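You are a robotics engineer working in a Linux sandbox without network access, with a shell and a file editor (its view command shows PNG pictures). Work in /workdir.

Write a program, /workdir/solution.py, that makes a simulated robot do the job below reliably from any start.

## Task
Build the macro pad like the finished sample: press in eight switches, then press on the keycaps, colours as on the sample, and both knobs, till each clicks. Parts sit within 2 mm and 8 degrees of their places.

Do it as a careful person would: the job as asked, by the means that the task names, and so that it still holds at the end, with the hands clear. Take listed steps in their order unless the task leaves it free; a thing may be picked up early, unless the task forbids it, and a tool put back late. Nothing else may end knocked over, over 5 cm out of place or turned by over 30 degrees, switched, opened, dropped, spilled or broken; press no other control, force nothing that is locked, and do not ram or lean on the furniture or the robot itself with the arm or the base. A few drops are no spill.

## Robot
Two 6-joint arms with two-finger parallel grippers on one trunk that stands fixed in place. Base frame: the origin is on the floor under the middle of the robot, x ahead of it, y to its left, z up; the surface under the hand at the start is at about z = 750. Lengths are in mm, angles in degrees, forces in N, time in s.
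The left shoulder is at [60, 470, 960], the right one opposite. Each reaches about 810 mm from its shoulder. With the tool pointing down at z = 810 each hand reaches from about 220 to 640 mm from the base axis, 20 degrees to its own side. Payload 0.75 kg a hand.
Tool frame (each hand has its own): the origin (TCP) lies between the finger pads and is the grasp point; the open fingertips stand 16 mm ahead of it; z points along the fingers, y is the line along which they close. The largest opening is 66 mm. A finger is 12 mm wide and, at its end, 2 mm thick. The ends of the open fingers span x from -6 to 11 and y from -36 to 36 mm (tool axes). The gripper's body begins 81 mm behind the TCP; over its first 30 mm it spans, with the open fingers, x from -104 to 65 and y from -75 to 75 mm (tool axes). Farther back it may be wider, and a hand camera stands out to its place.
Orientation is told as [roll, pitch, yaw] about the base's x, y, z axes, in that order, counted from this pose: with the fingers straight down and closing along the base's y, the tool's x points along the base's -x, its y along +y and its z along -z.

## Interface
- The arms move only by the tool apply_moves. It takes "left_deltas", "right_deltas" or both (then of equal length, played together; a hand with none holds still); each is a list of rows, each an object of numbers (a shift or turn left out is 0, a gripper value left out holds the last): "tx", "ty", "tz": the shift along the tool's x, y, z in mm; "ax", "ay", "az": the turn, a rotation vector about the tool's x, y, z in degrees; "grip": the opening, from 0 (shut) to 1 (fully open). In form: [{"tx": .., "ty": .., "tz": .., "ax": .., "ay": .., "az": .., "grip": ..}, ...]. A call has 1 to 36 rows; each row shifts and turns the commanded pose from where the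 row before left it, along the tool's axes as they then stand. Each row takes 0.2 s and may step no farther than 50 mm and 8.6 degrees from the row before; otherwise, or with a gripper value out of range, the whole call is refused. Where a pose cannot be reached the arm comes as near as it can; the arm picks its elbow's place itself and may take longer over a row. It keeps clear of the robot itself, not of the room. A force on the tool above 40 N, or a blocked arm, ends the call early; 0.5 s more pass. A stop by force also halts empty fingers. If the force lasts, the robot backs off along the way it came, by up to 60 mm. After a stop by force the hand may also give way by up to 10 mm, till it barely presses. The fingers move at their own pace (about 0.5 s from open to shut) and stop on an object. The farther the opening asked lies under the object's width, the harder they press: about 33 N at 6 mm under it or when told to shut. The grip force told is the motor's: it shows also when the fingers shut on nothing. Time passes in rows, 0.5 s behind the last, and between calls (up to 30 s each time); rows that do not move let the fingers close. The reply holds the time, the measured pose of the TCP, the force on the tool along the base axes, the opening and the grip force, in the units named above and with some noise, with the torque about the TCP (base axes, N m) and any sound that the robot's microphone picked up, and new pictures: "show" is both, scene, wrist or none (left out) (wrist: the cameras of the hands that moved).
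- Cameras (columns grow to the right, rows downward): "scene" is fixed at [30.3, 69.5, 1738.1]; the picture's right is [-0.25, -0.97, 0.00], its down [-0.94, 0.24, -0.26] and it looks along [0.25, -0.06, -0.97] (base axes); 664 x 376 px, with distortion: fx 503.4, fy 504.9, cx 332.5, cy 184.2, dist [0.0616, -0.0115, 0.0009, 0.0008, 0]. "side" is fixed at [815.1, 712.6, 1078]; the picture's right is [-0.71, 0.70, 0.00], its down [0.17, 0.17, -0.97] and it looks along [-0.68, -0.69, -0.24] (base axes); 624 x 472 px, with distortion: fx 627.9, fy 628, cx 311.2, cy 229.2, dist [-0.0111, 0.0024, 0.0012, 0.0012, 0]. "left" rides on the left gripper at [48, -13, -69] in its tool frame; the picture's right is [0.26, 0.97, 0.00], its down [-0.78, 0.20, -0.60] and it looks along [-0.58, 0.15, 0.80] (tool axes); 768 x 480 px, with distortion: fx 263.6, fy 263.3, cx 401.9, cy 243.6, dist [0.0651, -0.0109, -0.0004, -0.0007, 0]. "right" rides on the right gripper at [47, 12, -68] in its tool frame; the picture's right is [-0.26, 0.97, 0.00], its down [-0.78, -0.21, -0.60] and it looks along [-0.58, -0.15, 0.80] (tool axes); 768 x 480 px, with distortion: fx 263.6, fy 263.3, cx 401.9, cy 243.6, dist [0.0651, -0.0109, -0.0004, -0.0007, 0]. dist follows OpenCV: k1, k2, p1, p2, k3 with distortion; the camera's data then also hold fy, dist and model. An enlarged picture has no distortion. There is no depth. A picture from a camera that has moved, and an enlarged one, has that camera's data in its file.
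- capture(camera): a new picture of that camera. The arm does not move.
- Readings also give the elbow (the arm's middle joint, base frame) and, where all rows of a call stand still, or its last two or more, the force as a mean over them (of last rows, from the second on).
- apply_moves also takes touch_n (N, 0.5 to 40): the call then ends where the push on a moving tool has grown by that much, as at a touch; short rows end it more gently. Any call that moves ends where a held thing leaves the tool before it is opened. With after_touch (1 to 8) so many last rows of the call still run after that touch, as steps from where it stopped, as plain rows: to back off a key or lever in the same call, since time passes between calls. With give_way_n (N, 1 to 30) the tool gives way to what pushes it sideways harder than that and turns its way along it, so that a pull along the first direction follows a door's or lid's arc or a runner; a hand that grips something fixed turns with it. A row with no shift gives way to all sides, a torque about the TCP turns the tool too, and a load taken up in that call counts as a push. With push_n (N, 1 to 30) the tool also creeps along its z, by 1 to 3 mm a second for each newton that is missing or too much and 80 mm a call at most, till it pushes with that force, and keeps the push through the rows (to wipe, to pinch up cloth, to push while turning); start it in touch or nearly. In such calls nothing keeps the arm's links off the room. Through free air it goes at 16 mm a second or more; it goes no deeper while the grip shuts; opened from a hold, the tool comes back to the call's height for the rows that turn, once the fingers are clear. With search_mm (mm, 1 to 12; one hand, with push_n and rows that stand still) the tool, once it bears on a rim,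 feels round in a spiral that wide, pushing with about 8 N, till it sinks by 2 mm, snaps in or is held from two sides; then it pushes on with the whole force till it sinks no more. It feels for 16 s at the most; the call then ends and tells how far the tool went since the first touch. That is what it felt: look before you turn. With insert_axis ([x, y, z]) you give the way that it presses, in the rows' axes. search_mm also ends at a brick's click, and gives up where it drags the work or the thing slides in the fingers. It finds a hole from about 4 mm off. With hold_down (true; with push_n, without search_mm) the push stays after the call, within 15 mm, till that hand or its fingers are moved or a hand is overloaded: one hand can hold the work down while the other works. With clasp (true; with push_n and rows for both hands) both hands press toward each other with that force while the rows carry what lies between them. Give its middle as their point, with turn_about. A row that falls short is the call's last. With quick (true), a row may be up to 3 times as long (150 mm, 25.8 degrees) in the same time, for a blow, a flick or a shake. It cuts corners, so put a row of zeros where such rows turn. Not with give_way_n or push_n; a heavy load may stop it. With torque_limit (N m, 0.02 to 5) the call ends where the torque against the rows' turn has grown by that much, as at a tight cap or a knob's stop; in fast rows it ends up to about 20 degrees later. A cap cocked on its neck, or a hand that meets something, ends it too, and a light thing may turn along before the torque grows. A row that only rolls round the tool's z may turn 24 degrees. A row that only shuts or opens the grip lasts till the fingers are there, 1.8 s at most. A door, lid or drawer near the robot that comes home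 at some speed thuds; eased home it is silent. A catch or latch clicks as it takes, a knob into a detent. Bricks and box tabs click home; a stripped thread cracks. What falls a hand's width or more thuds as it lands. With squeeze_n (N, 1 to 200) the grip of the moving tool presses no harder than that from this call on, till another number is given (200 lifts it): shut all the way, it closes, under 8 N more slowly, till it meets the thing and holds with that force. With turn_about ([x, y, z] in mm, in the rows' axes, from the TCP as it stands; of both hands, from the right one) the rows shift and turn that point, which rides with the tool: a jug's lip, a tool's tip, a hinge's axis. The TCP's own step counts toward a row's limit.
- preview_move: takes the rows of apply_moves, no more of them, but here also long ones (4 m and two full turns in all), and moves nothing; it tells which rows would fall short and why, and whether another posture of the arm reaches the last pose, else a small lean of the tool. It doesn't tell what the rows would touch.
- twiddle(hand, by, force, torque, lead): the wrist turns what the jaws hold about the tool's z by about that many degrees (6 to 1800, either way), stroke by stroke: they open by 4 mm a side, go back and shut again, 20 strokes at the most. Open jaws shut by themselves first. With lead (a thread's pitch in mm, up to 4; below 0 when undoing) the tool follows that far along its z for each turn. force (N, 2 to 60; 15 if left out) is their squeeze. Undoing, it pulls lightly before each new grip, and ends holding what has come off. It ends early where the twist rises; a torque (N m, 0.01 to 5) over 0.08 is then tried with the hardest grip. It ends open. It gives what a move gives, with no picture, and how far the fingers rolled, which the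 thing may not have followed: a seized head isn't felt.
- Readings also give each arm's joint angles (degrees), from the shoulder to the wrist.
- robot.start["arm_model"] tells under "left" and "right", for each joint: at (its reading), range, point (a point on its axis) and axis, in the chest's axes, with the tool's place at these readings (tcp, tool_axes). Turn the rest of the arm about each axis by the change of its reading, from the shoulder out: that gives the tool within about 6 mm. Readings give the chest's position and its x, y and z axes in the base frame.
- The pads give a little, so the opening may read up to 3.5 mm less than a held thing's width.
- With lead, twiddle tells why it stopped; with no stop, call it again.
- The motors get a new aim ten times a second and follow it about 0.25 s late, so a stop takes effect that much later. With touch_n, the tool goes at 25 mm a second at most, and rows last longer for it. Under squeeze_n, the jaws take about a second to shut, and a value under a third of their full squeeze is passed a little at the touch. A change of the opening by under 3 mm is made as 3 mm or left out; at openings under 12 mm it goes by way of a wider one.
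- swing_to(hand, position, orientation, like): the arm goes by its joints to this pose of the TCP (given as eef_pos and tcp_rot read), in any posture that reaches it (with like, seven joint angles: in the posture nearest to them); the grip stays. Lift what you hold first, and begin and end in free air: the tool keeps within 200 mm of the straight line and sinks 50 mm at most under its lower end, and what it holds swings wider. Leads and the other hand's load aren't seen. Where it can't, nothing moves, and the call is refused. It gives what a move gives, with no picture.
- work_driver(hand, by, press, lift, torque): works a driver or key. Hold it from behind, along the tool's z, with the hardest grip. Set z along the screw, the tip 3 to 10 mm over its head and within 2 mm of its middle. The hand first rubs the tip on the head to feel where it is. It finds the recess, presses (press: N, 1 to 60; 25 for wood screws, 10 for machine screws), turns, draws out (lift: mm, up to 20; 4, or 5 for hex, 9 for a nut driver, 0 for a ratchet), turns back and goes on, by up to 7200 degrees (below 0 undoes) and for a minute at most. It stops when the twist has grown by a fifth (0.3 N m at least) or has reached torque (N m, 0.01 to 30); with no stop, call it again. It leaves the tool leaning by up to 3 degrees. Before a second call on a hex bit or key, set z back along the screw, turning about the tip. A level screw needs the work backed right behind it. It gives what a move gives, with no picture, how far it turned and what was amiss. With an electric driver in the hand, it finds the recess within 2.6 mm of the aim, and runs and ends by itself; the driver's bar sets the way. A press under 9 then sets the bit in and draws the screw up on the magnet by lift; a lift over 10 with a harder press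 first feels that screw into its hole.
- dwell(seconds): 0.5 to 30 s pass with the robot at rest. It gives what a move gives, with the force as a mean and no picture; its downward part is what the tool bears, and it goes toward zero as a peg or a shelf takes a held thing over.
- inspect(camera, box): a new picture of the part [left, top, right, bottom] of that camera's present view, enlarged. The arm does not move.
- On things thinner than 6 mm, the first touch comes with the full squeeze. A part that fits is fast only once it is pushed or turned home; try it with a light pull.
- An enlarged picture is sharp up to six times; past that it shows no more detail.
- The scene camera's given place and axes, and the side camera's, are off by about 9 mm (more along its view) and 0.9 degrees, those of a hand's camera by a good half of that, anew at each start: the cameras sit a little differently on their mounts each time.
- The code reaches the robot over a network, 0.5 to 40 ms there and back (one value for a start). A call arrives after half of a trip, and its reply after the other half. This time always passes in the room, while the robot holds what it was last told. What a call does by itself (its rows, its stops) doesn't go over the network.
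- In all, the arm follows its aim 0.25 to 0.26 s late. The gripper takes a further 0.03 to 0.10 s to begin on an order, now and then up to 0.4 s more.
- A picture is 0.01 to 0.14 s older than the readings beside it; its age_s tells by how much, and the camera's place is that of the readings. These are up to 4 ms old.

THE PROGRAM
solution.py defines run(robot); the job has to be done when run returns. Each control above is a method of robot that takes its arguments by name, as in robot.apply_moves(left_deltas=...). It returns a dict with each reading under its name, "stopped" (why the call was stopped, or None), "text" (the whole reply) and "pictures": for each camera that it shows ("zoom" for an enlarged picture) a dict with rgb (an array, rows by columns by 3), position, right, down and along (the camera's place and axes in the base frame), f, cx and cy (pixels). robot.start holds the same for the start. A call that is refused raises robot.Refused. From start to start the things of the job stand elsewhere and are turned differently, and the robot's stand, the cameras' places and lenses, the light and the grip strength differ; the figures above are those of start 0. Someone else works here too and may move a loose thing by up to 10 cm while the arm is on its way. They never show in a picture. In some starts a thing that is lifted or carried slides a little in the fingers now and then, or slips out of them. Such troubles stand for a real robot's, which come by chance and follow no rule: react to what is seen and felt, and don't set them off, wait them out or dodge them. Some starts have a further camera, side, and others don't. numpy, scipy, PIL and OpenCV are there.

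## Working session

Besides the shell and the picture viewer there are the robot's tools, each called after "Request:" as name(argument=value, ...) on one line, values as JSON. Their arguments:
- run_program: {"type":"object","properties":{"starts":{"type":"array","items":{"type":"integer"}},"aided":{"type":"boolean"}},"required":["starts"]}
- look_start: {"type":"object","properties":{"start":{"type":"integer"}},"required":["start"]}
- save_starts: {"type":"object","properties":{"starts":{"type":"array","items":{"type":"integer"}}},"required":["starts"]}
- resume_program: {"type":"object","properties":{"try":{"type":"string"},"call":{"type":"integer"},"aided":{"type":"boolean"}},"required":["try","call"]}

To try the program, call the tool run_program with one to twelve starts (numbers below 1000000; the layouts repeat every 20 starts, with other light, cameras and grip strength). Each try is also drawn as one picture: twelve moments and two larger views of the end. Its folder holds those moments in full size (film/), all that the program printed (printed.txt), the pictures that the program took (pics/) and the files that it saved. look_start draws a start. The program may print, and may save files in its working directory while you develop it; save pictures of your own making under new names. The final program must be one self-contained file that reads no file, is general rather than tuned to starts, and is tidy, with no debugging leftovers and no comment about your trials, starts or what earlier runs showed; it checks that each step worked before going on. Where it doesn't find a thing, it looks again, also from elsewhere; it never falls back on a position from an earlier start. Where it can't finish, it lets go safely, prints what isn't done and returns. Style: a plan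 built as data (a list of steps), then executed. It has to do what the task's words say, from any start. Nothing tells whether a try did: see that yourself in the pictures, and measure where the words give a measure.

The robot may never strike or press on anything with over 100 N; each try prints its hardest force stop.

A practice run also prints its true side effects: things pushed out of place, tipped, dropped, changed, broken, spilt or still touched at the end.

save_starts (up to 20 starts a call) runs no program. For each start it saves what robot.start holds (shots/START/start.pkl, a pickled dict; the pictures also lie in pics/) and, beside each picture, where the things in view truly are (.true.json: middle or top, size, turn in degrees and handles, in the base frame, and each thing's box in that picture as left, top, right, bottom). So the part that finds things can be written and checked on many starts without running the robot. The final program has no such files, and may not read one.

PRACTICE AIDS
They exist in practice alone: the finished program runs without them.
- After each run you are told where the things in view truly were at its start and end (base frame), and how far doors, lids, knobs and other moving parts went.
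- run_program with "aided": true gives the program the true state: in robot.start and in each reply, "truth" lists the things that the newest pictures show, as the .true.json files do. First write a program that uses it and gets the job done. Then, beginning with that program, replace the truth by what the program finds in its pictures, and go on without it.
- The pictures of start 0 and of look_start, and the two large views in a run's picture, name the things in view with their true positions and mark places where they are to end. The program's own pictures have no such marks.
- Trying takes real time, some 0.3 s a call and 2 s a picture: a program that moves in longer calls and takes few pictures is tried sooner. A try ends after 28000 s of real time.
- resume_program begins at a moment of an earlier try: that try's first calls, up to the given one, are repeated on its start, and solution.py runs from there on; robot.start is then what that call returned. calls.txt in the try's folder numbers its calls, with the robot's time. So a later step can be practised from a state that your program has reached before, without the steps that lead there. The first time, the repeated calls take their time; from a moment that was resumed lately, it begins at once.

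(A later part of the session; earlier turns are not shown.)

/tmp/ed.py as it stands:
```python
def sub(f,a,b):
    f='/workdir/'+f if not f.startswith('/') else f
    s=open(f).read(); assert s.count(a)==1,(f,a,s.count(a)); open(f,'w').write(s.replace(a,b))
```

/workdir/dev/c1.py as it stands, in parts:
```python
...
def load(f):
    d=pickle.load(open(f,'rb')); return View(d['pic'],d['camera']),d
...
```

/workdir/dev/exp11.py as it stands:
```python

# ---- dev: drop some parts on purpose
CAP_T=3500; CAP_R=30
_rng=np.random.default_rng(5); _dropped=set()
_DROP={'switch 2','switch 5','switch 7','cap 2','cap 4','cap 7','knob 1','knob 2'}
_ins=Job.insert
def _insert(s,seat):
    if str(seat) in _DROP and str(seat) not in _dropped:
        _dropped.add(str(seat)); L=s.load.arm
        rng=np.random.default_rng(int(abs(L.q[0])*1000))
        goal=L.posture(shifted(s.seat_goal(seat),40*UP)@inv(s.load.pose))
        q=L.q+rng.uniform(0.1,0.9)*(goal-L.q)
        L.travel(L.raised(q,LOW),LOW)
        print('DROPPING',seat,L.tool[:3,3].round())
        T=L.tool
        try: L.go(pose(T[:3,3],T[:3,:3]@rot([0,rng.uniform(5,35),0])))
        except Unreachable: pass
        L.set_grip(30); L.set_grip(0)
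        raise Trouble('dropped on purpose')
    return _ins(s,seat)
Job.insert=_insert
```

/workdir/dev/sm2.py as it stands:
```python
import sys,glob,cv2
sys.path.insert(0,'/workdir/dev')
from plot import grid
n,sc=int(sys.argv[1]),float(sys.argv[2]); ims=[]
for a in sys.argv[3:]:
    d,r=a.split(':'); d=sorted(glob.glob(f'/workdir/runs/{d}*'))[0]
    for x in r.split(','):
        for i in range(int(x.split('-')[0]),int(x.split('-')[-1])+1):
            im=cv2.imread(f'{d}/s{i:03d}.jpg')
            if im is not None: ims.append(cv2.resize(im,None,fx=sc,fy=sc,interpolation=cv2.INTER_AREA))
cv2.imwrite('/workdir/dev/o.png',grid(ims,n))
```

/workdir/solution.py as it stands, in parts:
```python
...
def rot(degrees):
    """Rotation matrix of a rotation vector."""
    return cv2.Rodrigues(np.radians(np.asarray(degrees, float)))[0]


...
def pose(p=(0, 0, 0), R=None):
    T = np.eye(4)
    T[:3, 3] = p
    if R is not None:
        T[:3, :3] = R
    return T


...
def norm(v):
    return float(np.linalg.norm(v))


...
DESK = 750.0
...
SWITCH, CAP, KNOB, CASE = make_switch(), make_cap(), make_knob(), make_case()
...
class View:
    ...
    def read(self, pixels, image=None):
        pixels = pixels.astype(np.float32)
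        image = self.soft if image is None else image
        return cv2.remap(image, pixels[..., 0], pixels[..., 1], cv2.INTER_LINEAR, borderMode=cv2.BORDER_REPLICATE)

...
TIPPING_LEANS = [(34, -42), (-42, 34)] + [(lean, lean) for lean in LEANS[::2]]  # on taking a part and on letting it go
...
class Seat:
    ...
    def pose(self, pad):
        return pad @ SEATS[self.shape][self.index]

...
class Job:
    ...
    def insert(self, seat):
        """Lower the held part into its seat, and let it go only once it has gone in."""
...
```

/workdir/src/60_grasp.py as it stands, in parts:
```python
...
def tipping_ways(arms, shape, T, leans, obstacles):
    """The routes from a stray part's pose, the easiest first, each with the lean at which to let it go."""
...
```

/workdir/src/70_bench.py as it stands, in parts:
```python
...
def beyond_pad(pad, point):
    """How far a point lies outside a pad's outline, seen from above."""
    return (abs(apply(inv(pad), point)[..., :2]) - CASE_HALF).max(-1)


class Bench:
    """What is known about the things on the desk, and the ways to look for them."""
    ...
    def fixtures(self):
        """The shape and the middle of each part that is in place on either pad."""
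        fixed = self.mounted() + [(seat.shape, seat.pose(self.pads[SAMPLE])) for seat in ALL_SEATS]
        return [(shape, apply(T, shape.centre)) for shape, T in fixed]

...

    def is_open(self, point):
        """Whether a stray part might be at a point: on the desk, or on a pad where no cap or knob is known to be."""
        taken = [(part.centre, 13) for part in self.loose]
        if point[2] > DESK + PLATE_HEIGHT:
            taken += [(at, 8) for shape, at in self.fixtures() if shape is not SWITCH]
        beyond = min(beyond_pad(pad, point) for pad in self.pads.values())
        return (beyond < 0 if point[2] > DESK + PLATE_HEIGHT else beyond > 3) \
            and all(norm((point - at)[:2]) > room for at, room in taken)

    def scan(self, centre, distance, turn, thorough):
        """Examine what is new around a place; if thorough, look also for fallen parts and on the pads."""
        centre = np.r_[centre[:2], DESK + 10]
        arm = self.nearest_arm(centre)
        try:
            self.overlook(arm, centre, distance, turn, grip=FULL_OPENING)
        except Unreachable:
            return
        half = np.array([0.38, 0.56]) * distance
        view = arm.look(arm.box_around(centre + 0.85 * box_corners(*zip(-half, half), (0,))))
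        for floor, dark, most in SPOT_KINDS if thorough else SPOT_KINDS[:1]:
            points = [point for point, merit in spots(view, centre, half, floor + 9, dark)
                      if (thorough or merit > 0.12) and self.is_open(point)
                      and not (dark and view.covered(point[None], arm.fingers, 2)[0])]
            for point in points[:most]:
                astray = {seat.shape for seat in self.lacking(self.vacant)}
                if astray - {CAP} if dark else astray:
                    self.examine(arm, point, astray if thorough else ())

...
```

```bash
cd /workdir; cat > /tmp/e.py <<'E'
from ed import sub
s=open('src/70_bench.py').read()
a=s.index('    def is_open('); b=s.index('    def scan(')
s=s[:a]+'''    def is_open(self, point, floor):
        """Whether a new part may be at a point: over that floor, and where no other is known to be."""
        taken = [(part.centre, 13) for part in self.loose]
        taken += [(at, 8) for shape, at in self.fixtures() if shape is not SWITCH]
        beyond = min(beyond_pad(pad, point) for pad in self.pads.values())
        return (beyond > 3 if floor == DESK else beyond < 0) and all(norm((point - at)[:2]) > r for at, r in taken)

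'''+s[b:]
open('src/70_bench.py','w').write(s)
sub('src/70_bench.py','self.is_open(point)\n','self.is_open(point, floor)\n')
E
PYTHONPATH=dev python3 /tmp/e.py; awk 'length>120' src/*.py; python3 dev/build.py dev/dbg.py dev/trace.py dev/exp11.py; python3 -m pyflakes solution.py 2>&1 | head; cat > /tmp/t.py <<'E'
import sys; sys.path.insert(0,'dev')
from core import *
import types
st=pickle.load(open('shots/0/start.pkl','rb'))
b=Bench(types.SimpleNamespace(start=st))
for sh,tilt in ((SWITCH,103),(KNOB,90),(CAP,180)):
  for yaw in (0,90,180,270):
    T=pose([400,200,758],rot([0,0,yaw])@rot([tilt,0,0])); t=time.time()
    o=tipping_ways(b.arms,sh,T,TIPPING_LEANS,[]); print(sh.name,yaw,[(round(r.strain),r.arm.side,r.lean) for r,_ in o][:3],round(time.time()-t,3))
E
python3 /tmp/t.py; df -h /workdir | tail -1; du -sh runs
```

```text
python3.13: No module named pyflakes
switch 0 [(12, 'left', 34), (12, 'left', 34), (25, 'left', -42)] 0.009
switch 90 [(12, 'left', 34), (12, 'left', 34), (27, 'left', -42)] 0.009
switch 180 [(12, 'left', 34), (12, 'left', 34), (24, 'left', -42)] 0.01
switch 270 [(12, 'left', 34), (25, 'left', -42), (25, 'left', -42)] 0.011
knob 0 [(12, 'left', 34), (12, 'left', 34), (12, 'left', 34)] 0.026
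knob 90 [(12, 'left', 34), (12, 'left', 34), (12, 'left', 34)] 0.026
knob 180 [(12, 'left', 34), (12, 'left', 34), (12, 'left', 34)] 0.028
knob 270 [(12, 'left', 34), (12, 'left', 34), (12, 'left', 34)] 0.033
cap 0 [(12, 'left', 34), (12, 'left', 34), (12, 'left', 34)] 0.018
cap 90 [(12, 'left', 34), (12, 'left', 34), (12, 'left', 34)] 0.017
cap 180 [(12, 'left', 34), (12, 'left', 34), (12, 'left', 34)] 0.021
cap 270 [(12, 'left', 34), (12, 'left', 34), (12, 'left', 34)] 0.02
/dev/vda        252G   21G   61G  26% /
19G	runs
```

Request:
run_program(starts=[0,7,13,5])

```text
start 0: the program ran to its end; ended at 1695 s after 1301 calls; force stops 0; side effects: none; picture: runs/035_start0/film.png
truly, at the start (base frame, mm): macro pad case middle [411.0, 113.0, 765.0], turned -81.0 degrees; key switch middle [257.0, 90.0, 758.0], turned 14.0 degrees; red blank keycap middle [359.0, -159.0, 755.0], turned 97.0 degrees; key switch middle [248.0, 283.0, 758.0], turned -62.0 degrees; white blank keycap middle [293.0, -94.0, 760.0], turned -177.0 degrees; key switch middle [467.0, 324.0, 758.0], turned 106.0 degrees; teal blank keycap middle [286.0, -225.0, 755.0], turned 29.0 degrees; key switch middle [494.0, 133.0, 758.0], turned 38.0 degrees; yellow blank keycap middle [290.0, 239.0, 755.0], turned 11.0 degrees; key switch middle [441.0, 219.0, 758.0], turned 11.0 degrees; teal blank keycap middle [260.0, 46.0, 755.0], turned 174.0 degrees; key switch middle [310.0, 357.0, 758.0], turned 115.0 degrees; yellow blank keycap middle [351.0, -203.0, 755.0], turned -147.0 degrees; key switch middle [256.0, 432.0, 758.0], turned 20.0 degrees; white blank keycap middle [357.0, 214.0, 755.0], turned -72.0 degrees; key switch middle [226.0, 379.0, 758.0],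 turned 21.0 degrees
truly, at the end (base frame, mm): macro pad case middle [406.0, 118.0, 765.0], turned -81.0 degrees; key switch middle [372.0, 158.0, 771.0], turned 100.0 degrees; red blank keycap middle [381.0, 102.0, 779.0], turned -81.0 degrees; key switch middle [434.0, 110.0, 771.0], turned 99.0 degrees; white blank keycap middle [429.0, 148.0, 779.0], turned -170.0 degrees; key switch middle [378.0, 121.0, 771.0], turned 9.0 degrees; teal blank keycap middle [431.0, 129.0, 779.0], turned 8.0 degrees; key switch middle [429.0, 148.0, 771.0], turned 100.0 degrees; yellow blank keycap middle [434.0, 110.0, 779.0], turned 9.0 degrees; key switch middle [375.0, 139.0, 771.0], turned -82.0 degrees; teal blank keycap middle [372.0, 158.0, 779.0], turned -170.0 degrees; key switch middle [426.0, 167.0, 771.0], turned -171.0 degrees; yellow blank keycap middle [375.0, 139.0, 779.0], turned 99.0 degrees; key switch middle [381.0, 102.0, 771.0], turned 8.0 degrees; white blank keycap middle [378.0, 121.0, 779.0], turned -171.0 degrees; key switch middle [431.0, 129.0, 771.0], turned -171.0 degrees

start 7: the program ran to its end; ended at 3430 s after 2402 calls; force stops 1, the hardest at 40 N; side effects: none; picture: runs/035_start7/film.png
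truly, at the start (base frame, mm): macro pad case middle [395.0, 30.0, 765.0], turned -90.0 degrees; key switch middle [460.0, 195.0, 758.0], turned 132.0 degrees; red blank keycap middle [328.0, -318.0, 755.0], turned 178.0 degrees; key switch middle [489.0, -21.0, 758.0], turned 149.0 degrees; white blank keycap middle [317.0, -159.0, 760.0], turned 51.0 degrees; key switch middle [291.0, 375.0, 758.0], turned -132.0 degrees; teal blank keycap middle [305.0, 126.0, 755.0], turned -54.0 degrees; key switch middle [421.0, 119.0, 758.0], turned 87.0 degrees; yellow blank keycap middle [373.0, -240.0, 755.0], turned 155.0 degrees; key switch middle [480.0, 19.0, 758.0], turned 132.0 degrees; teal blank keycap middle [380.0, -286.0, 755.0], turned -123.0 degrees; key switch middle [316.0, 40.0, 758.0], turned -31.0 degrees; yellow blank keycap middle [240.0, -309.0, 755.0], turned -105.0 degrees; key switch middle [492.0, 273.0, 758.0], turned 7.0 degrees; white blank keycap middle [240.0, -23.0, 755.0], turned -11.0 degrees; key switch middle [230.0, 59.0, 758.0], turned -45.0 degrees
truly, at the end (base frame, mm): macro pad case middle [394.0, 33.0, 765.0], turned -90.0 degrees; key switch middle [367.0, 78.0, 771.0], turned 179.0 degrees; red blank keycap middle [421.0, 78.0, 779.0], turned 0.0 degrees; key switch middle [421.0, 59.0, 771.0], turned -90.0 degrees; white blank keycap middle [421.0, 59.0, 779.0], turned -179.0 degrees; key switch middle [367.0, 21.0, 771.0], turned -89.0 degrees; teal blank keycap middle [367.0, 78.0, 779.0], turned -91.0 degrees; key switch middle [367.0, 40.0, 771.0], turned 90.0 degrees; yellow blank keycap middle [322.0, 45.0, 755.0], turned 89.0 degrees; key switch middle [421.0, 78.0, 771.0], turned 89.0 degrees; teal blank keycap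 middle [421.0, 40.0, 779.0], turned 0.0 degrees; key switch middle [367.0, 59.0, 771.0], turned 0.0 degrees; yellow blank keycap middle [367.0, 59.0, 779.0], turned 0.0 degrees; key switch middle [421.0, 21.0, 771.0], turned 90.0 degrees; white blank keycap middle [367.0, 40.0, 779.0], turned 90.0 degrees; key switch middle [421.0, 40.0, 771.0], turned 179.0 degrees

start 13: the program ran to its end; ended at 1951 s after 1468 calls; force stops 0; side effects: none; picture: runs/035_start13/film.png
truly, at the start (base frame, mm): macro pad case middle [462.0, 51.0, 765.0], turned -86.0 degrees; key switch middle [379.0, 140.0, 758.0], turned 69.0 degrees; red blank keycap middle [357.0, 14.0, 755.0], turned -11.0 degrees; key switch middle [347.0, 385.0, 758.0], turned 81.0 degrees; white blank keycap middle [339.0, 122.0, 755.0], turned -107.0 degrees; key switch middle [576.0, 193.0, 758.0], turned -117.0 degrees; teal blank keycap middle [334.0, -195.0, 760.0], turned -176.0 degrees; key switch middle [327.0, 333.0, 758.0], turned 179.0 degrees; yellow blank keycap middle [366.0, 54.0, 755.0], turned -104.0 degrees; key switch middle [464.0, 170.0, 758.0], turned 33.0 degrees; teal blank keycap middle [369.0, -122.0, 760.0], turned -71.0 degrees; key switch middle [555.0, 273.0, 758.0], turned -91.0 degrees; yellow blank keycap middle [274.0, 15.0, 755.0], turned 52.0 degrees; key switch middle [417.0, 370.0, 758.0], turned 106.0 degrees; white blank keycap middle [319.0, 35.0, 755.0], turned -154.0 degrees; key switch middle [278.0, 97.0, 758.0], turned 87.0 degrees
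truly, at the end (base frame, mm): macro pad case middle [489.0, 84.0, 765.0], turned -89.0 degrees; key switch middle [461.0, 128.0, 771.0], turned 91.0 degrees; red blank keycap middle [515.0, 130.0, 779.0], turned -178.0 degrees; key switch middle [461.0, 109.0, 771.0], turned 91.0 degrees; white blank keycap middle [515.0, 111.0, 779.0], turned -1.0 degrees; key switch middle [515.0, 111.0, 771.0], turned -178.0 degrees; teal blank keycap middle [515.0, 92.0, 779.0], turned -88.0 degrees; key switch middle [515.0, 130.0, 771.0], turned -89.0 degrees; yellow blank keycap middle [516.0, 73.0, 779.0], turned -179.0 degrees; key switch middle [515.0, 92.0, 771.0], turned 1.0 degrees; teal blank keycap middle [461.0, 128.0, 779.0], turned 92.0 degrees; key switch middle [462.0, 71.0, 771.0], turned -88.0 degrees; yellow blank keycap middle [461.0, 109.0, 779.0], turned 91.0 degrees; key switch middle [516.0, 73.0, 771.0], turned -89.0 degrees; white blank keycap middle [461.0, 90.0, 779.0], turned -88.0 degrees; key switch middle [461.0, 90.0, 771.0], turned -179.0 degrees

start 5: the program ran to its end; ended at 2855 s after 1715 calls; force stops 0; side effects: pad switch on the floor; picture: runs/035_start5/film.png
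truly, at the start (base frame, mm): macro pad case middle [445.0, 230.0, 765.0], turned -90.0 degrees; key switch middle [416.0, 572.0, 758.0], turned 148.0 degrees; red blank keycap middle [380.0, 10.0, 760.0], turned -14.0 degrees; key switch middle [516.0, 331.0, 758.0], turned -71.0 degrees; white blank keycap middle [417.0, -45.0, 755.0], turned -10.0 degrees; key switch middle [599.0, 435.0, 758.0], turned 114.0 degrees; teal blank keycap middle [327.0, 245.0, 755.0], turned 1.0 degrees; key switch middle [378.0, 327.0, 758.0], turned -135.0 degrees; yellow blank keycap middle [336.0, 84.0, 760.0], turned 47.0 degrees; key switch middle [555.0, 389.0, 758.0], turned 147.0 degrees; teal blank keycap middle [387.0, -95.0, 755.0], turned -168.0 degrees; key switch middle [359.0, 489.0, 758.0], turned -128.0 degrees; yellow blank keycap middle [267.0, 2.0, 755.0], turned -174.0 degrees; key switch middle [325.0, 309.0, 758.0], turned 24.0 degrees; white blank keycap middle [322.0, 2.0, 760.0], turned -126.0 degrees; key switch middle [543.0, 499.0, 758.0], turned -32.0 degrees
truly, at the end (base frame, mm): macro pad case middle [445.0, 230.0, 765.0], turned -90.0 degrees; key switch middle [472.0, 275.0, 771.0], turned 180.0 degrees; red blank keycap middle [380.0, 10.0, 760.0], turned -14.0 degrees; key switch middle [418.0, 275.0, 771.0], turned -90.0 degrees; white blank keycap middle [417.0, -45.0, 755.0], turned -10.0 degrees; key switch middle [418.0, 237.0, 771.0], turned 90.0 degrees; teal blank keycap middle [327.0, 245.0, 755.0], turned 1.0 degrees; key switch middle [472.0, 237.0, 771.0], turned 0.0 degrees; yellow blank keycap middle [336.0, 84.0, 760.0], turned 47.0 degrees; key switch middle [472.0, 256.0, 771.0], turned 180.0 degrees; teal blank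 keycap middle [387.0, -95.0, 755.0], turned -168.0 degrees; key switch middle [-466.0, 1110.0, 7.0], turned 96.0 degrees; yellow blank keycap middle [267.0, 2.0, 755.0], turned -174.0 degrees; key switch middle [418.0, 218.0, 771.0], turned 91.0 degrees; white blank keycap middle [322.0, 2.0, 760.0], turned -126.0 degrees; key switch middle [418.0, 256.0, 771.0], turned 0.0 degrees
```

```bash
cd /workdir; for s in 5 7; do echo == $s; grep -n "DROPPING\|^press home\|^PICK\|^PUT\|thud\|CAPPED\|stopped\|Not done\|built" runs/035_start$s/log.txt | cut -c1-170 | head -100; done
```

```text
== 5
57:PICK switch [521.1 326.1 752.5] yaw 18 tilt 0 by left lean 0 yaw 108 strain 0.0 t 131.5 call 130
86:PICK switch [383.  322.8 752.7] yaw 45 tilt 0 by left lean 0 yaw -135 strain 0.0 t 184.1 call 175
96:DROPPING switch 2 [399. 296. 830.]
97:press home switch 2: dropped on purpose
109:PICK switch [547.4 494.3 754.8] yaw 57 tilt 0 by left lean 0 yaw 57 strain 0.0 t 226.1 call 213
134:PICK switch [559.9 382.9 752.5] yaw 57 tilt 0 by left lean 0 yaw 57 strain 0.0 t 278.1 call 250
136:press home switch 3: the switch isn't where it was seen
145:PICK switch [604.3 428.1 753.5] yaw 24 tilt 0 by left lean 0 yaw 114 strain 0.0 t 292.4 call 267
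177:PICK switch [327.7 305.1 754.6] yaw 24 tilt 0 by left lean 0 yaw 24 strain 0.0 t 342.6 call 311
202:PICK switch [363.5 485.7 753.8] yaw 52 tilt 0 by left lean 0 yaw 52 strain 0.0 t 384.2 call 347
209:DROPPING switch 5 [391. 467. 828.]
210:   !! 399.3 ['heard: thud'] None [391. 466. 828.]
211:press home switch 5: dropped on purpose
239:PICK switch [422.9 567.7 753.6] yaw 57 tilt 0 by left lean 0 yaw 57 strain 0.0 t 439.3 call 392
264:PICK switch [529.5 453.6 751.7] yaw 56 tilt 0 by left lean 0 yaw 56 strain 0.0 t 481.3 call 423
290:PICK switch [451.  318.5 764.3] yaw 40 tilt 143 by left lean 34 yaw -50 strain 15.6 t 523.6 call 460
294:press home switch 7: something is under the left hand's fingers
301:PICK switch [450.6 318.6 763. ] yaw 40 tilt 143 by left lean 0 yaw -50 strain 40.0 t 553.5 call 492
308:PUT [355. 427. 772.] lean 0 part [347.8 422.6 765.9] yaw 121 tilt 143 t 566.0
348:PICK switch [342.7 422.5 764.9] yaw 118 tilt 143 by left lean 34 yaw 28 strain 11.1 t 653.6 call 543
355:PUT [349. 294. 774.] lean 42 part [349.4 295.  762.1] yaw 150 tilt 66 t 666.7
429:PICK switch [350.5 300.3 759.5] yaw 150 tilt 103 by left lean 34 yaw 60 strain 11.6 t 823.1 call 613
436:PUT [356. 415. 774.] lean 42 part [356.2 418.6 758.6] yaw 180 tilt 26 t 840.4
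473:PICK switch [352.7 418.8 752.3] yaw -1 tilt 0 by left lean 0 yaw -1 strain 0.0 t 910.7 call 663
480:DROPPING switch 7 [449. 309. 829.]
481:press home switch 7: dropped on purpose
555:PICK switch [446.5 312.7 751.8] yaw 32 tilt 0 by left lean 0 yaw -58 strain 0.2 t 1057.8 call 735
852:press home switch 8: no hand can take the stray switch
858:press home switch 8: no hand can take the stray switch
864:press home switch 8: no hand can take the stray switch
1102:press home switch 8: no hand can take the stray switch
1108:press home switch 8: no hand can take the stray switch
1114:press home switch 8: no hand can take the stray switch
1388:PICK switch [ 536.9 -387.4  757.8] yaw 88 tilt 85 by right lean 0 yaw -2 strain 41.2 t 2571.4 call 1521
1390:press home switch 8: the switch isn't where it was seen
1408:PICK switch [ 546.4 -345.8  770.4] yaw 89 tilt 85 by right lean 0 yaw -1 strain 40.2 t 2615.7 call 1549
1410:press home switch 8: the switch isn't where it was seen
1420:PICK switch [ 540.4 -351.5  756.5] yaw 90 tilt 86 by right lean 0 yaw -0 strain 40.0 t 2642.7 call 1570
1422:press home switch 8: the switch isn't where it was seen
1541:PICK switch [ 535.8 -341.3  759.3] yaw 89 tilt 85 by right lean 0 yaw -1 strain 40.1 t 2845.6 call 1711
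1543:press home switch 8: the switch isn't where it was seen
1544:Not done: press home switch 8; press home cap 1; press home cap 2; press home cap 3; press home cap 4; press home cap 5; press home cap 6; press home cap 7; press ho
== 7
83:PICK switch [463.8 196.9 753.2] yaw 42 tilt 0 by left lean 0 yaw -138 strain 0.0 t 216.3 call 191
108:PICK switch [496.3 273.7 753.1] yaw 7 tilt 0 by left lean 0 yaw 97 strain 0.0 t 257.6 call 224
118:DROPPING switch 2 [490. 250. 827.]
119:press home switch 2: dropped on purpose
128:PICK switch [320.4  40.7 752. ] yaw 59 tilt 0 by left lean 0 yaw 59 strain 0.0 t 295.7 call 260
155:PICK switch [424.5 118.  753.5] yaw 87 tilt 0 by left lean 0 yaw -93 strain 0.0 t 339.2 call 299
179:PICK switch [294.8 376.  751.2] yaw 48 tilt 0 by left lean 0 yaw 48 strain 0.3 t 375.9 call 330
204:PICK switch [234.1  59.6 753.1] yaw 45 tilt 0 by left lean 8 yaw -45 strain 3.4 t 423.9 call 368
211:DROPPING switch 5 [384.  61. 827.]
212:press home switch 5: dropped on purpose
269:PICK switch [484.2  19.9 750.7] yaw 42 tilt 0 by left lean -15 yaw -48 strain 6.1 t 536.3 call 425
294:PICK switch [493.8 -19.3 750.7] yaw 59 tilt 0 by right lean -15 yaw 59 strain 5.8 t 585.7 call 464
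301:PUT [302.  16. 771.] lean 15 part [303.8  14.6 750. ] yaw 150 tilt 0 t 600.3
303:PICK switch [302.1  12.6 750.5] yaw 150 tilt 0 by left lean 0 yaw -120 strain 0.4 t 611.8 call 481
329:PICK switch [477.6 160.6 758.2] yaw -27 tilt 78 by left lean 34 yaw -117 strain 21.8 t 663.7 call 520
333:press home switch 7: something is under the left hand's fingers
340:PICK switch [489.8  76.1 764.5] yaw -75 tilt 143 by left lean 34 yaw -165 strain 11.4 t 692.0 call 550
347:PUT [490. 225. 774.] lean 42 part [490.  225.2 761.9] yaw -29 tilt 67 t 708.2
353:PICK switch [486.3 223.7 759.9] yaw -30 tilt 103 by left lean 34 yaw -120 strain 11.5 t 727.7 call 572
360:PUT [455. 296. 774.] lean 42 part [455.  292.3 759.3] yaw 0 tilt 27 t 742.4
365:PICK switch [449.7 292.3 752. ] yaw 1 tilt 0 by left lean -8 yaw 1 strain 1.3 t 756.4 call 592
372:DROPPING switch 7 [467. 176. 828.]
373:press home switch 7: dropped on purpose
383:PICK switch [477.9 159.4 756.6] yaw -26 tilt 78 by left lean 34 yaw -116 strain 28.6 t 784.8 call 621
387:press home switch 7: something is under the left hand's fingers
394:PICK switch [491.2 287.5 759.8] yaw 57 tilt 103 by left lean 0 yaw -33 strain 40.0 t 813.8 call 651
407:PUT [435. 304. 772.] lean 0 part [438.6 310.9 763.4] yaw -30 tilt 102 t 838.5
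413:PICK switch [435.8 312.8 760.1] yaw -30 tilt 103 by left lean 34 yaw -120 strain 11.5 t 856.6 call 686
420:PUT [467. 271. 774.] lean 42 part [467.  267.8 758.3] yaw 1 tilt 27 t 874.8
425:PICK switch [464.8 269.  751.9] yaw -0 tilt 0 by left lean -8 yaw -90 strain 1.3 t 888.8 call 708
451:PICK switch [478.2 159.3 756.7] yaw -26 tilt 78 by left lean -42 yaw 64 strain 37.5 t 932.2 call 745
461:PUT [454. 230. 771.] lean 34 part [458.4 222.1 757.3] yaw 30 tilt 4 t 962.9
463:PICK switch [456.  221.6 751.3] yaw 30 tilt 0 by left lean 8 yaw 30 strain 2.8 t 973.7 call 779
487:PICK cap [309.4 127.3 749.7] yaw 36 tilt 0 by left lean 0 yaw -54 strain 0.0 t 1017.5 call 815
505:PICK cap [ 378.1 -239.5  749.3] yaw 65 tilt 0 by right lean 0 yaw 65 strain 0.0 t 1060.2 call 845
515:PUT [300.  15. 768.] lean 0 part [301.9  14.6 750.3] yaw 150 tilt 1 t 1088.2
517:PICK cap [300.3  12.1 750.2] yaw 150 tilt 0 by left lean 0 yaw -120 strain 0.0 t 1098.7 call 873
525:DROPPING cap 2 [322.  21. 823.]
527:press home cap 2: dropped on purpose
537:PICK cap [ 245.5 -308.7  750.4] yaw 75 tilt 0 by right lean 0 yaw 165 strain 0.0 t 1140.7 call 905
544:PUT [253.  39. 768.] lean 0 part [255.8  39.1 751.4] yaw -180 tilt 1 t 1156.5
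546:PICK cap [254.5  36.6 750.5] yaw -180 tilt 0 by left lean 0 yaw -180 strain 0.0 t 1166.1 call 922
564:PICK cap [244.9 -22.3 752.5] yaw -11 tilt 0 by left lean 0 yaw 169 strain 0.0 t 1206.4 call 950
580:PICK cap [281.6 -65.4 750. ] yaw 22 tilt 0 by left lean -8 yaw -68 strain 1.4 t 1230.7 call 970
587:DROPPING cap 4 [307. -52. 826.]
588:press home cap 4: dropped on purpose
597:PICK cap [305.7 -49.9 750.9] yaw 16 tilt 0 by left lean -8 yaw -74 strain 1.4 t 1260.0 call 1000
615:PICK cap [ 333.7 -317.6  750.9] yaw -2 tilt 0 by right lean 0 yaw -2 strain 0.0 t 1298.4 call 1027
622:PUT [295.  10. 768.] lean 0 part [297.9   9.  750.4] yaw 150 tilt 1 t 1313.0
624:PICK cap [297.1   5.7 750. ] yaw 150 tilt 0 by left lean 0 yaw -120 strain 0.0 t 1324.8 call 1044
642:PICK cap [ 321.2 -157.1  756.5] yaw 51 tilt 0 by right lean 0 yaw 51 strain 0.0 t 1366.4 call 1072
649:PUT [295.  10. 768.] lean 0 part [297.9   9.1 749.4] yaw 151 tilt 1 t 1378.1
651:PICK cap [297.2   4.9 749.7] yaw 151 tilt 0 by left lean 0 yaw -119 strain 0.4 t 1388.3 call 1087
671:PICK cap [ 385.5 -285.3  749.1] yaw 57 tilt 0 by right lean 0 yaw 147 strain 0.0 t 1433.3 call 1118
678:PUT [297.  11. 768.] lean 0 part [299.5  10.3 750.6] yaw 150 tilt 0 t 1448.0
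680:PICK cap [298.4   7.5 749.7] yaw 150 tilt 0 by left lean -8 yaw -120 strain 1.3 t 1457.2 call 1134
688:DROPPING cap 7 [360.  12. 831.]
689:press home cap 7: dropped on purpose
700:PICK cap [296.5 -39.2 759.7] yaw 101 tilt 100 by right lean 34 yaw 11 strain 14.5 t 1501.0 call 1169
707:PUT [293.   4. 773.] lean 42 part [293.    8.2 759.7] yaw 177 tilt 24 t 1511.9
712:PICK cap [291.8   9.6 750.9] yaw -18 tilt 0 by left lean -8 yaw -18 strain 1.3 t 1528.2 call 1188
730:PICK cap [326.9  45.8 762.4] yaw -1 tilt 179 by left lean 34 yaw -1 strain 14.3 t 1566.3 call 1215
734:press home cap 8: something is under the left hand's fingers
741:PICK cap [327.4  46.1 761. ] yaw -1 tilt 180 by left lean 34 yaw 179 strain 16.3 t 1593.2 call 1247
744:press home cap 8: the left hand fell short
752:PICK cap [327.6  45.6 760.7] yaw -1 tilt 180 by right lean 34 yaw 179 strain 16.2 t 1622.1 call 1269
755:press home cap 8: the right hand fell short
1256:PICK cap [326.5  45.6 761.3] yaw -1 tilt 180 by left lean 34 yaw -1 strain 14.2 t 2376.6 call 1706
1261:press home cap 8: something is under the left hand's fingers
1268:PICK cap [327.8  45.7 760.8] yaw -1 tilt 180 by left lean 34 yaw 179 strain 16.1 t 2407.0 call 1741
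1273:press home cap 8: the left hand fell short
1281:PICK cap [327.8  45.2 761.2] yaw -1 tilt 180 by right lean 34 yaw 179 strain 15.7 t 2438.2 call 1766
1284:press home cap 8: the right hand fell short
1820:PICK cap [326.6  45.6 760.8] yaw -1 tilt 180 by left lean 34 yaw -1 strain 14.2 t 3226.2 call 2229
1824:press home cap 8: something is under the left hand's fingers
1831:PICK cap [327.6  46.  760.9] yaw -1 tilt 180 by left lean 34 yaw 179 strain 16.0 t 3251.6 call 2261
1834:press home cap 8: the left hand fell short
1842:PICK cap [327.9  45.2 760.8] yaw -1 tilt 180 by right lean 34 yaw 179 strain 15.8 t 3280.7 call 2282
1845:press home cap 8: the right hand fell short
1915:PICK cap [608.1 704.2 759.6] yaw -98 tilt 109 by left lean 34 yaw 172 strain 11.5 t 3389.5 call 2376
1919:   !! 3421.8 [] stopped in row 1 (left hand): the force on the tool passed its limit at 40 N (the readings are from after the stop); the commanded pose is now the me
1920:press home cap 8: the left hand was stopped in row 1 (left hand): the force on the tool passed its limit at 40 N (the readings are from after the stop); the commande
1922:Not done: press home cap 8; press home knob 1; press home knob 2; compare the pad with the sample
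```

```bash
cd /workdir; sed -n 728,757p runs/035_start7/log.txt | cut -c1-190; sed -n 288,296p runs/035_start5/log.txt | cut -c1-190;  sed -n 329,334p runs/035_start7/log.txt | cut -c1-190; sed -n 1915,1920p runs/035_start7/log.txt | cut -c1-190; sed -n 1247,1256p runs/035_start7/calls.txt | cut -c1-260
```

```text
   resync left 1562.1 travel
spots [(0.2, [262.0, 104.0]), (0.2, [262.0, 71.0]), (1.0, [459.0, 194.0]), (1.1, [295.0, 16.0]), (8.7, [261.0, -61.0])]
PICK cap [326.9  45.8 762.4] yaw -1 tilt 179 by left lean 34 yaw -1 strain 14.3 t 1566.3 call 1215
  snap 283 confirm cap 0.92 v1.00 [327.6  46.  760.9] yaw -1 tilt 179 moved [ 0.7  0.3 -1.6  0.1 -0.1  0. ] t 1569.8
  snap 284 straddle cap 0.92 v1.00 [327.4  46.1 761. ] yaw -1 tilt 180 moved [-0.2  0.   0.1  0.1 -0.1  0. ] t 1572.2
     lined miss [ 0.81 -0.82] h 5.6 tries 1.1 stretch 576 tilt 34 lag [[0.1, 0.0, -0.1], [-0.0, 0.2, 0.1]]
press home cap 8: something is under the left hand's fingers
RECOVER t 1583.5 call 1232 [(array([336.,  43., 773.]), 32.1), (array([ 268., -471., 1004.]), 65.9)]
  snap 285 LOST PAD 
FOUND PAD [399.3  34.2 768. ] yaw -90 tilt 0
  snap 286 LOST PAD 
FOUND PAD [ 409.  -144.2  768. ] yaw -90 tilt 0
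spots [(0.2, [264.0, 99.0]), (0.2, [262.0, 70.0]), (0.2, [262.0, 53.0]), (1.1, [295.0, 15.0]), (1.3, [459.0, 199.0])]
PICK cap [327.4  46.1 761. ] yaw -1 tilt 180 by left lean 34 yaw 179 strain 16.3 t 1593.2 call 1247
  snap 287 confirm cap 0.94 v1.00 [327.6  45.6 760.7] yaw -1 tilt 180 moved [ 0.2 -0.5 -0.3  0.1 -0.  -0. ] t 1600.1
   resync left 1600.1 go
press home cap 8: the left hand fell short
RECOVER t 1602.3 call 1251 [(array([320.,  46., 811.]), 32.1), (array([ 268., -471., 1004.]), 65.9)]
   resync left 1602.3 travel
  snap 288 LOST PAD 
FOUND PAD [399.5  34.2 768. ] yaw -90 tilt 0
  snap 289 LOST PAD 
FOUND PAD [ 409.  -144.1  768. ] yaw -90 tilt 0
spots [(0.6, [256.0, 39.0]), (0.6, [300.0, 10.0]), (6.1, [265.0, -67.0]), (10.4, [335.0, -57.0]), (13.5, [295.0, -114.0])]
PICK cap [327.6  45.6 760.7] yaw -1 tilt 180 by right lean 34 yaw 179 strain 16.2 t 1622.1 call 1269
  snap 290 confirm cap 0.93 v1.00 [326.5  45.6 761.3] yaw -1 tilt 180 moved [-1.1  0.   0.6  0.1 -0.1  0. ] t 1628.8
   resync right 1628.8 go
press home cap 8: the right hand fell short
RECOVER t 1631.0 call 1273 [(array([ 269.,  469., 1003.]), 65.9), (array([320.,  46., 811.]), 32.1)]
   resync right 1631.0 travel
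     F12 at 0.08 -0.86 16.63 f [ 0.1  0.2 12.9] op 0.0
spots [(0.9, [352.0, 425.0]), (1.7, [340.0, 372.0]), (3.1, [356.0, 309.0]), (9.5, [365.0, 255.0]), (18.5, [484.0, 453.0])]
PICK switch [451.  318.5 764.3] yaw 40 tilt 143 by left lean 34 yaw -50 strain 15.6 t 523.6 call 460
  snap 108 confirm switch 0.76 v1.00 [450.5 318.5 762.9] yaw 40 tilt 143 moved [-0.5  0.  -1.4  0.1 -0.1  0.2] t 526.9
  snap 109 straddle switch 0.52 v1.00 [450.6 318.6 763. ] yaw 40 tilt 143 moved [ 0.1  0.1  0.1  0.   0.1 -0. ] t 529.7
     lined miss [-0.69  0.91] h 5.2 tries 2.1 stretch 533 tilt 35 lag [[0.0, 0.0, -0.3], [0.0, -0.2, -0.0]]
press home switch 7: something is under the left hand's fingers
RECOVER t 542.8 call 478 [(array([460., 310., 773.]), 30.0), (array([ 268., -470., 1004.]), 66.1)]
  snap 110 LOST PAD 
PICK switch [477.6 160.6 758.2] yaw -27 tilt 78 by left lean 34 yaw -117 strain 21.8 t 663.7 call 520
  snap 148 confirm switch 0.65 v1.00 [477.8 159.5 756.2] yaw -26 tilt 78 moved [ 0.2 -1.1 -2.   0.2  0.3  0.5] t 668.2
  snap 149 straddle switch 0.64 v1.00 [477.9 159.4 756.6] yaw -26 tilt 78 moved [ 0.1 -0.1  0.4 -0.1  0.1 -0.1] t 671.1
     lined miss [-0.73  0.61] h 5.4 tries 0.0 stretch 557 tilt 34 lag [[-0.0, 0.5, 0.3], [-0.1, -0.1, 0.3]]
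press home switch 7: something is under the left hand's fingers
RECOVER t 681.0 call 536 [(array([478., 152., 770.]), 30.0), (array([ 269., -470., 1005.]), 65.9)]
PICK cap [608.1 704.2 759.6] yaw -98 tilt 109 by left lean 34 yaw 172 strain 11.5 t 3389.5 call 2376
  snap 1264 confirm cap 0.45 v1.00 [607.  705.8 758. ] yaw -98 tilt 94 moved [-1.1  1.6 -1.5 -6.3 15.9 -1.6] t 3396.3
  snap 1265 straddle cap 0.40 v1.00 [606.9 704.2 756.8] yaw -98 tilt 94 moved [-0.1 -1.6 -1.3  0.  -0.   0.5] t 3398.6
     lined miss [-1.61  2.27] h 5.3 tries 8.1 stretch 496 tilt 34 lag [[0.1, -0.4, -0.1], [-0.9, -1.2, 0.1]]
   !! 3421.8 [] stopped in row 1 (left hand): the force on the tool passed its limit at 40 N (the readings are from after the stop); the commanded pose is now the measured one [597. 709. 771
press home cap 8: the left hand was stopped in row 1 (left hand): the force on the tool passed its limit at 40 N (the readings are from after the stop); the commanded pose is now the measure
1247 1593.2 s inspect
1248 1600.1 s apply_moves
1249 1600.1 s inspect
1250 1601.6 s swing_to
1251 1602.3 s apply_moves
1252 1603.1 s swing_to
1253 1604.4 s apply_moves
1254 1604.4 s inspect
1255 1610.2 s apply_moves
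1256 1610.2 s inspect
```

```bash
cd /workdir; python3 dev/sm2.py 3 0.6 035_start7:283,284,287,290,148,149,1264,1265 035_start5:109; cat src/40_chain.py
```

```text
# ---------------------------------------------------------------- kinematics and calibration

JOINTS = [0, 1, 3, 4, 5, 6]  # the third of the seven angles that are read is no joint
# How far the readings may be off: joint zeros, the camera's mount (shift, turn), the arm's foot (shift, turn).
DOUBT = np.array([1.0, 0.5, 0.5, 3.0, 2.0, 3.0, 4.0, 4.0, 8.0, 0.4, 0.4, 0.4, 2.0, 2.0, 3.0, 0.3, 0.3, 0.3])
NEAREST, FARTHEST = 190.0, 590.0  # the useful distances of the wrist from the shoulder
MARGINS = np.array([8.0, 2.5, 8.0, 8.0, 8.0, 8.0])  # to keep from the ends of the joints' ranges
SIGHTING_NOISE = np.diag([0.25] * 3 + [0.12] * 3) ** 2


def square_up(axes):
    u, _, vt = np.linalg.svd(np.array(axes, float).T)
    return u @ vt


def pose_from(position, orientation):
    return pose(position, Rotation.from_euler("xyz", orientation, degrees=True).as_matrix() @ TOOL_DOWN)


def tool_as_read(reply, side):
    return pose_from(reply[side + "_eef_pos"], reply[side + "_tcp_rot"])


def camera_as_read(picture):
    return pose(picture["position"], square_up([picture["right"], picture["down"], picture["along"]]))


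def twists(axes, points, at):
    """Shift (mm) and turn (degrees) at a point for one degree about each of the given lines, as columns."""
    return np.c_[np.radians(np.cross(axes, at - points)), axes].T


def free_motions(T, at):
    """The same for the six motions of a frame."""
    return np.c_[np.r_[T[:3, :3], np.zeros((3, 3))], twists(T[:3, :3].T, T[:3, 3], at)]


def turn_covariance(R, spread):
    both = np.kron(np.eye(2), R)
    return both @ spread @ both.T


@dataclass(eq=False)
class Mark:
    """A thing that lies flat at a known height, which the calibration rests on."""
    pose: np.ndarray


@dataclass(eq=False)
class Sighting:
    q: np.ndarray
    pose: np.ndarray  # of the thing, in the camera's frame
    centre: np.ndarray  # the point that the spread is about, in the thing's frame
    spread: np.ndarray  # in the camera's axes
    mark: Mark  # None for the hand's own fingers
    misfit: float = 0.0  # in standard deviations


class Chain:
    """An arm's kinematics, together with the errors of its readings as learnt from the hand's camera."""

    def __init__(self, start, side):
        model = start["arm_model"][side]
        chest = pose(start["chest position"], square_up(start["chest axes"]))
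        self.at = np.array(model["at"])[JOINTS]
        self.range = np.array(model["range"])[JOINTS]
        self.points = apply(chest, np.array(model["point"])[JOINTS])
        self.axes = unit(np.array(model["axis"])[JOINTS]) @ chest[:3, :3].T
        self.tool_at = chest @ pose(model["tcp"], square_up(model["tool_axes"]))
        self.shoulder = self.points[1]
        self.mount = inv(tool_as_read(start, side)) @ camera_as_read(start["pictures"][side])
        self.forget()

    def forget(self):
        self.errors = np.zeros(len(DOUBT))
        self.spread = np.diag(DOUBT ** 2)
        self.frame = pose()  # a level shift and turn that makes this arm's places agree with the other arm's
        self.sightings = []

    def forward(self, q):
        """The tool's pose as it would be read, and the joints' axes and points."""
        R, shift = np.eye(3), np.zeros(3)
        axes, points = np.empty((6, 3)), np.empty((6, 3))
        for i in range(6):
            axes[i], points[i] = R @ self.axes[i], R @ self.points[i] + shift
            R = R @ rot(self.axes[i] * (q[i] - self.at[i]))
            shift = points[i] - R @ self.points[i]
        return pose(shift, R) @ self.tool_at, axes, points

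    def jacobian(self, q):
        T, axes, points = self.forward(q)
        return twists(axes, points, T[:3, 3])

    def backward(self, T, q):
        """The joint angles near q at which the tool would read T; None if there are none."""
        q = np.array(q, float)
        for _ in range(40):
            now, axes, points = self.forward(q)
            J = twists(axes, points, now[:3, 3])
            step = np.linalg.solve(J.T @ J + 1e-4 * np.eye(6), J.T @ gap(now, T))
            size = abs(step).max()
            q += step * min(1.0, 25 / (size + 1e-9))
            if size < 2e-3:
                return q if norm(gap(now, T)) < 0.1 else None
        return None

    @property
    def foot(self):
        return self.frame @ moved(pose(self.shoulder), self.errors[12:]) @ pose(-self.shoulder)

    @property
    def true_mount(self):
        return self.mount @ moved(pose(), self.errors[6:12])

    def tool(self, q):
        """Where the tool truly is at the angles q."""
        return self.foot @ self.forward(q + self.errors[:6])[0]

    def camera(self, q):
        return self.tool(q) @ self.true_mount

    def angles_for(self, T, q):
        """The angles near q that truly bring the tool to T; None if it is out of reach."""
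        q = self.backward(inv(self.foot) @ T, q + self.errors[:6])
        return None if q is None else q - self.errors[:6]

    def leeway(self, q):
        """How many times its margin is left to the joint that is nearest to an end of its range."""
        return (np.minimum(q - self.range[:, 0], self.range[:, 1] - q) / MARGINS).min()

    def sensitivity(self, q, at):
        """How a point that is fixed to the camera moves with each of the errors."""
        T, axes, points = self.forward(q + self.errors[:6])
        foot = self.foot
        return np.c_[twists(axes @ foot[:3, :3].T, apply(foot, points), at),
                     free_motions(foot @ T @ self.true_mount, at), free_motions(self.frame @ pose(self.shoulder), at)]

    def stretch(self, T):
        """How far the wrist is from the shoulder if the tool is at T."""
        return norm(apply(inv(self.foot) @ T @ inv(self.tool_at), self.points[4]) - self.shoulder)

    def heading(self, point):
        """The direction from the shoulder to a point, seen from above."""
        return float(np.degrees(np.arctan2(point[1] - self.shoulder[1], point[0] - self.shoulder[0])))

    def posture(self, T):
        """The elbow-up angles that truly bring the tool to T, well within the joints' ranges; else None."""
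        if not NEAREST < self.stretch(T) < FARTHEST:
            return None
        q = self.at.copy()
        swing = wrap(self.heading(T[:3, 3]) - self.heading(self.tool_at[:3, 3]))
        q[0] += swing * self.axes[0, 2]
        q[5] += wrap(yaw_of(T) - yaw_of(self.tool_at) - swing) * self.axes[5, 2]
        q = self.angles_for(T, q)
        if q is None:
            return None
        q[5] = wrap(q[5])
        return q if self.leeway(q) > 1 and q[4] > 20 else None

    def reframe(self, change):
        """Tell all places in a frame that is shifted and turned a little."""
        self.frame = change @ self.frame
        for mark in {s.mark for s in self.sightings if s.mark}:
            mark.pose = change @ mark.pose

    def learn(self, q, view, shape, fit, mark):
        """Take in one more sighting of a mark or of the fingers, and adjust the errors and the marks to all."""
        back = inv(view.camera)
        spread = 3 * turn_covariance(back[:3, :3], fit.spread) + SIGHTING_NOISE
        self.sightings.append(Sighting(q, back @ fit.pose, shape.centre, spread, mark))
        if len(self.sightings) > 50:
            del self.sightings[20]
        self.adjust(3 if len(self.sightings) < 20 else 1)

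    @property
    def misfit(self):
        return max(s.misfit for s in self.sightings)

    def weed(self):
        """Drop the sightings that disagree with the others."""
        while self.misfit > 5.5 and len(self.sightings) > 4:
            self.sightings.remove(max(self.sightings, key=lambda s: s.misfit))
            self.adjust(3)

    def adjust(self, steps):
        for _ in range(steps):
            self.improve()

    def improve(self):
        """One step of least squares."""
        marks = list(dict.fromkeys(s.mark for s in self.sightings if s.mark))
        count = len(DOUBT)
        H = np.diag(np.r_[1 / DOUBT ** 2, np.full(3 * len(marks), 1e-6)])
        pull = -H[:, :count] @ self.errors
        for s in self.sightings:
            tool = self.tool(s.q)
            camera = tool @ self.true_mount
            seen = camera @ s.pose @ pose(s.centre)
            J = np.zeros((6, len(H)))
            J[:, :count] = self.sensitivity(s.q, seen[:3, 3])
            if s.mark:
                J[[0, 1, 5], count + 3 * marks.index(s.mark) + np.arange(3)] = -1
            else:
                J[:, :6] = J[:, 12:] = 0
            miss = gap(seen, (s.mark.pose if s.mark else tool) @ pose(s.centre))
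            weight = np.linalg.inv(turn_covariance(camera[:3, :3], s.spread))
            s.misfit = np.sqrt(miss @ weight @ miss)
            if len(self.sightings) > 4 and s.mark:
                weight /= 1 + s.misfit ** 2 / 20
            H += J.T @ weight @ J
            pull += J.T @ weight @ miss
        step = np.linalg.solve(H, pull)
        self.errors += step[:count]
        self.spread = np.linalg.inv(H)[:count, :count]
        for mark, (x, y, yaw) in zip(marks, step[count:].reshape(-1, 3)):
            mark.pose = moved(mark.pose, np.array([x, y, 0, 0, 0, yaw]))
```

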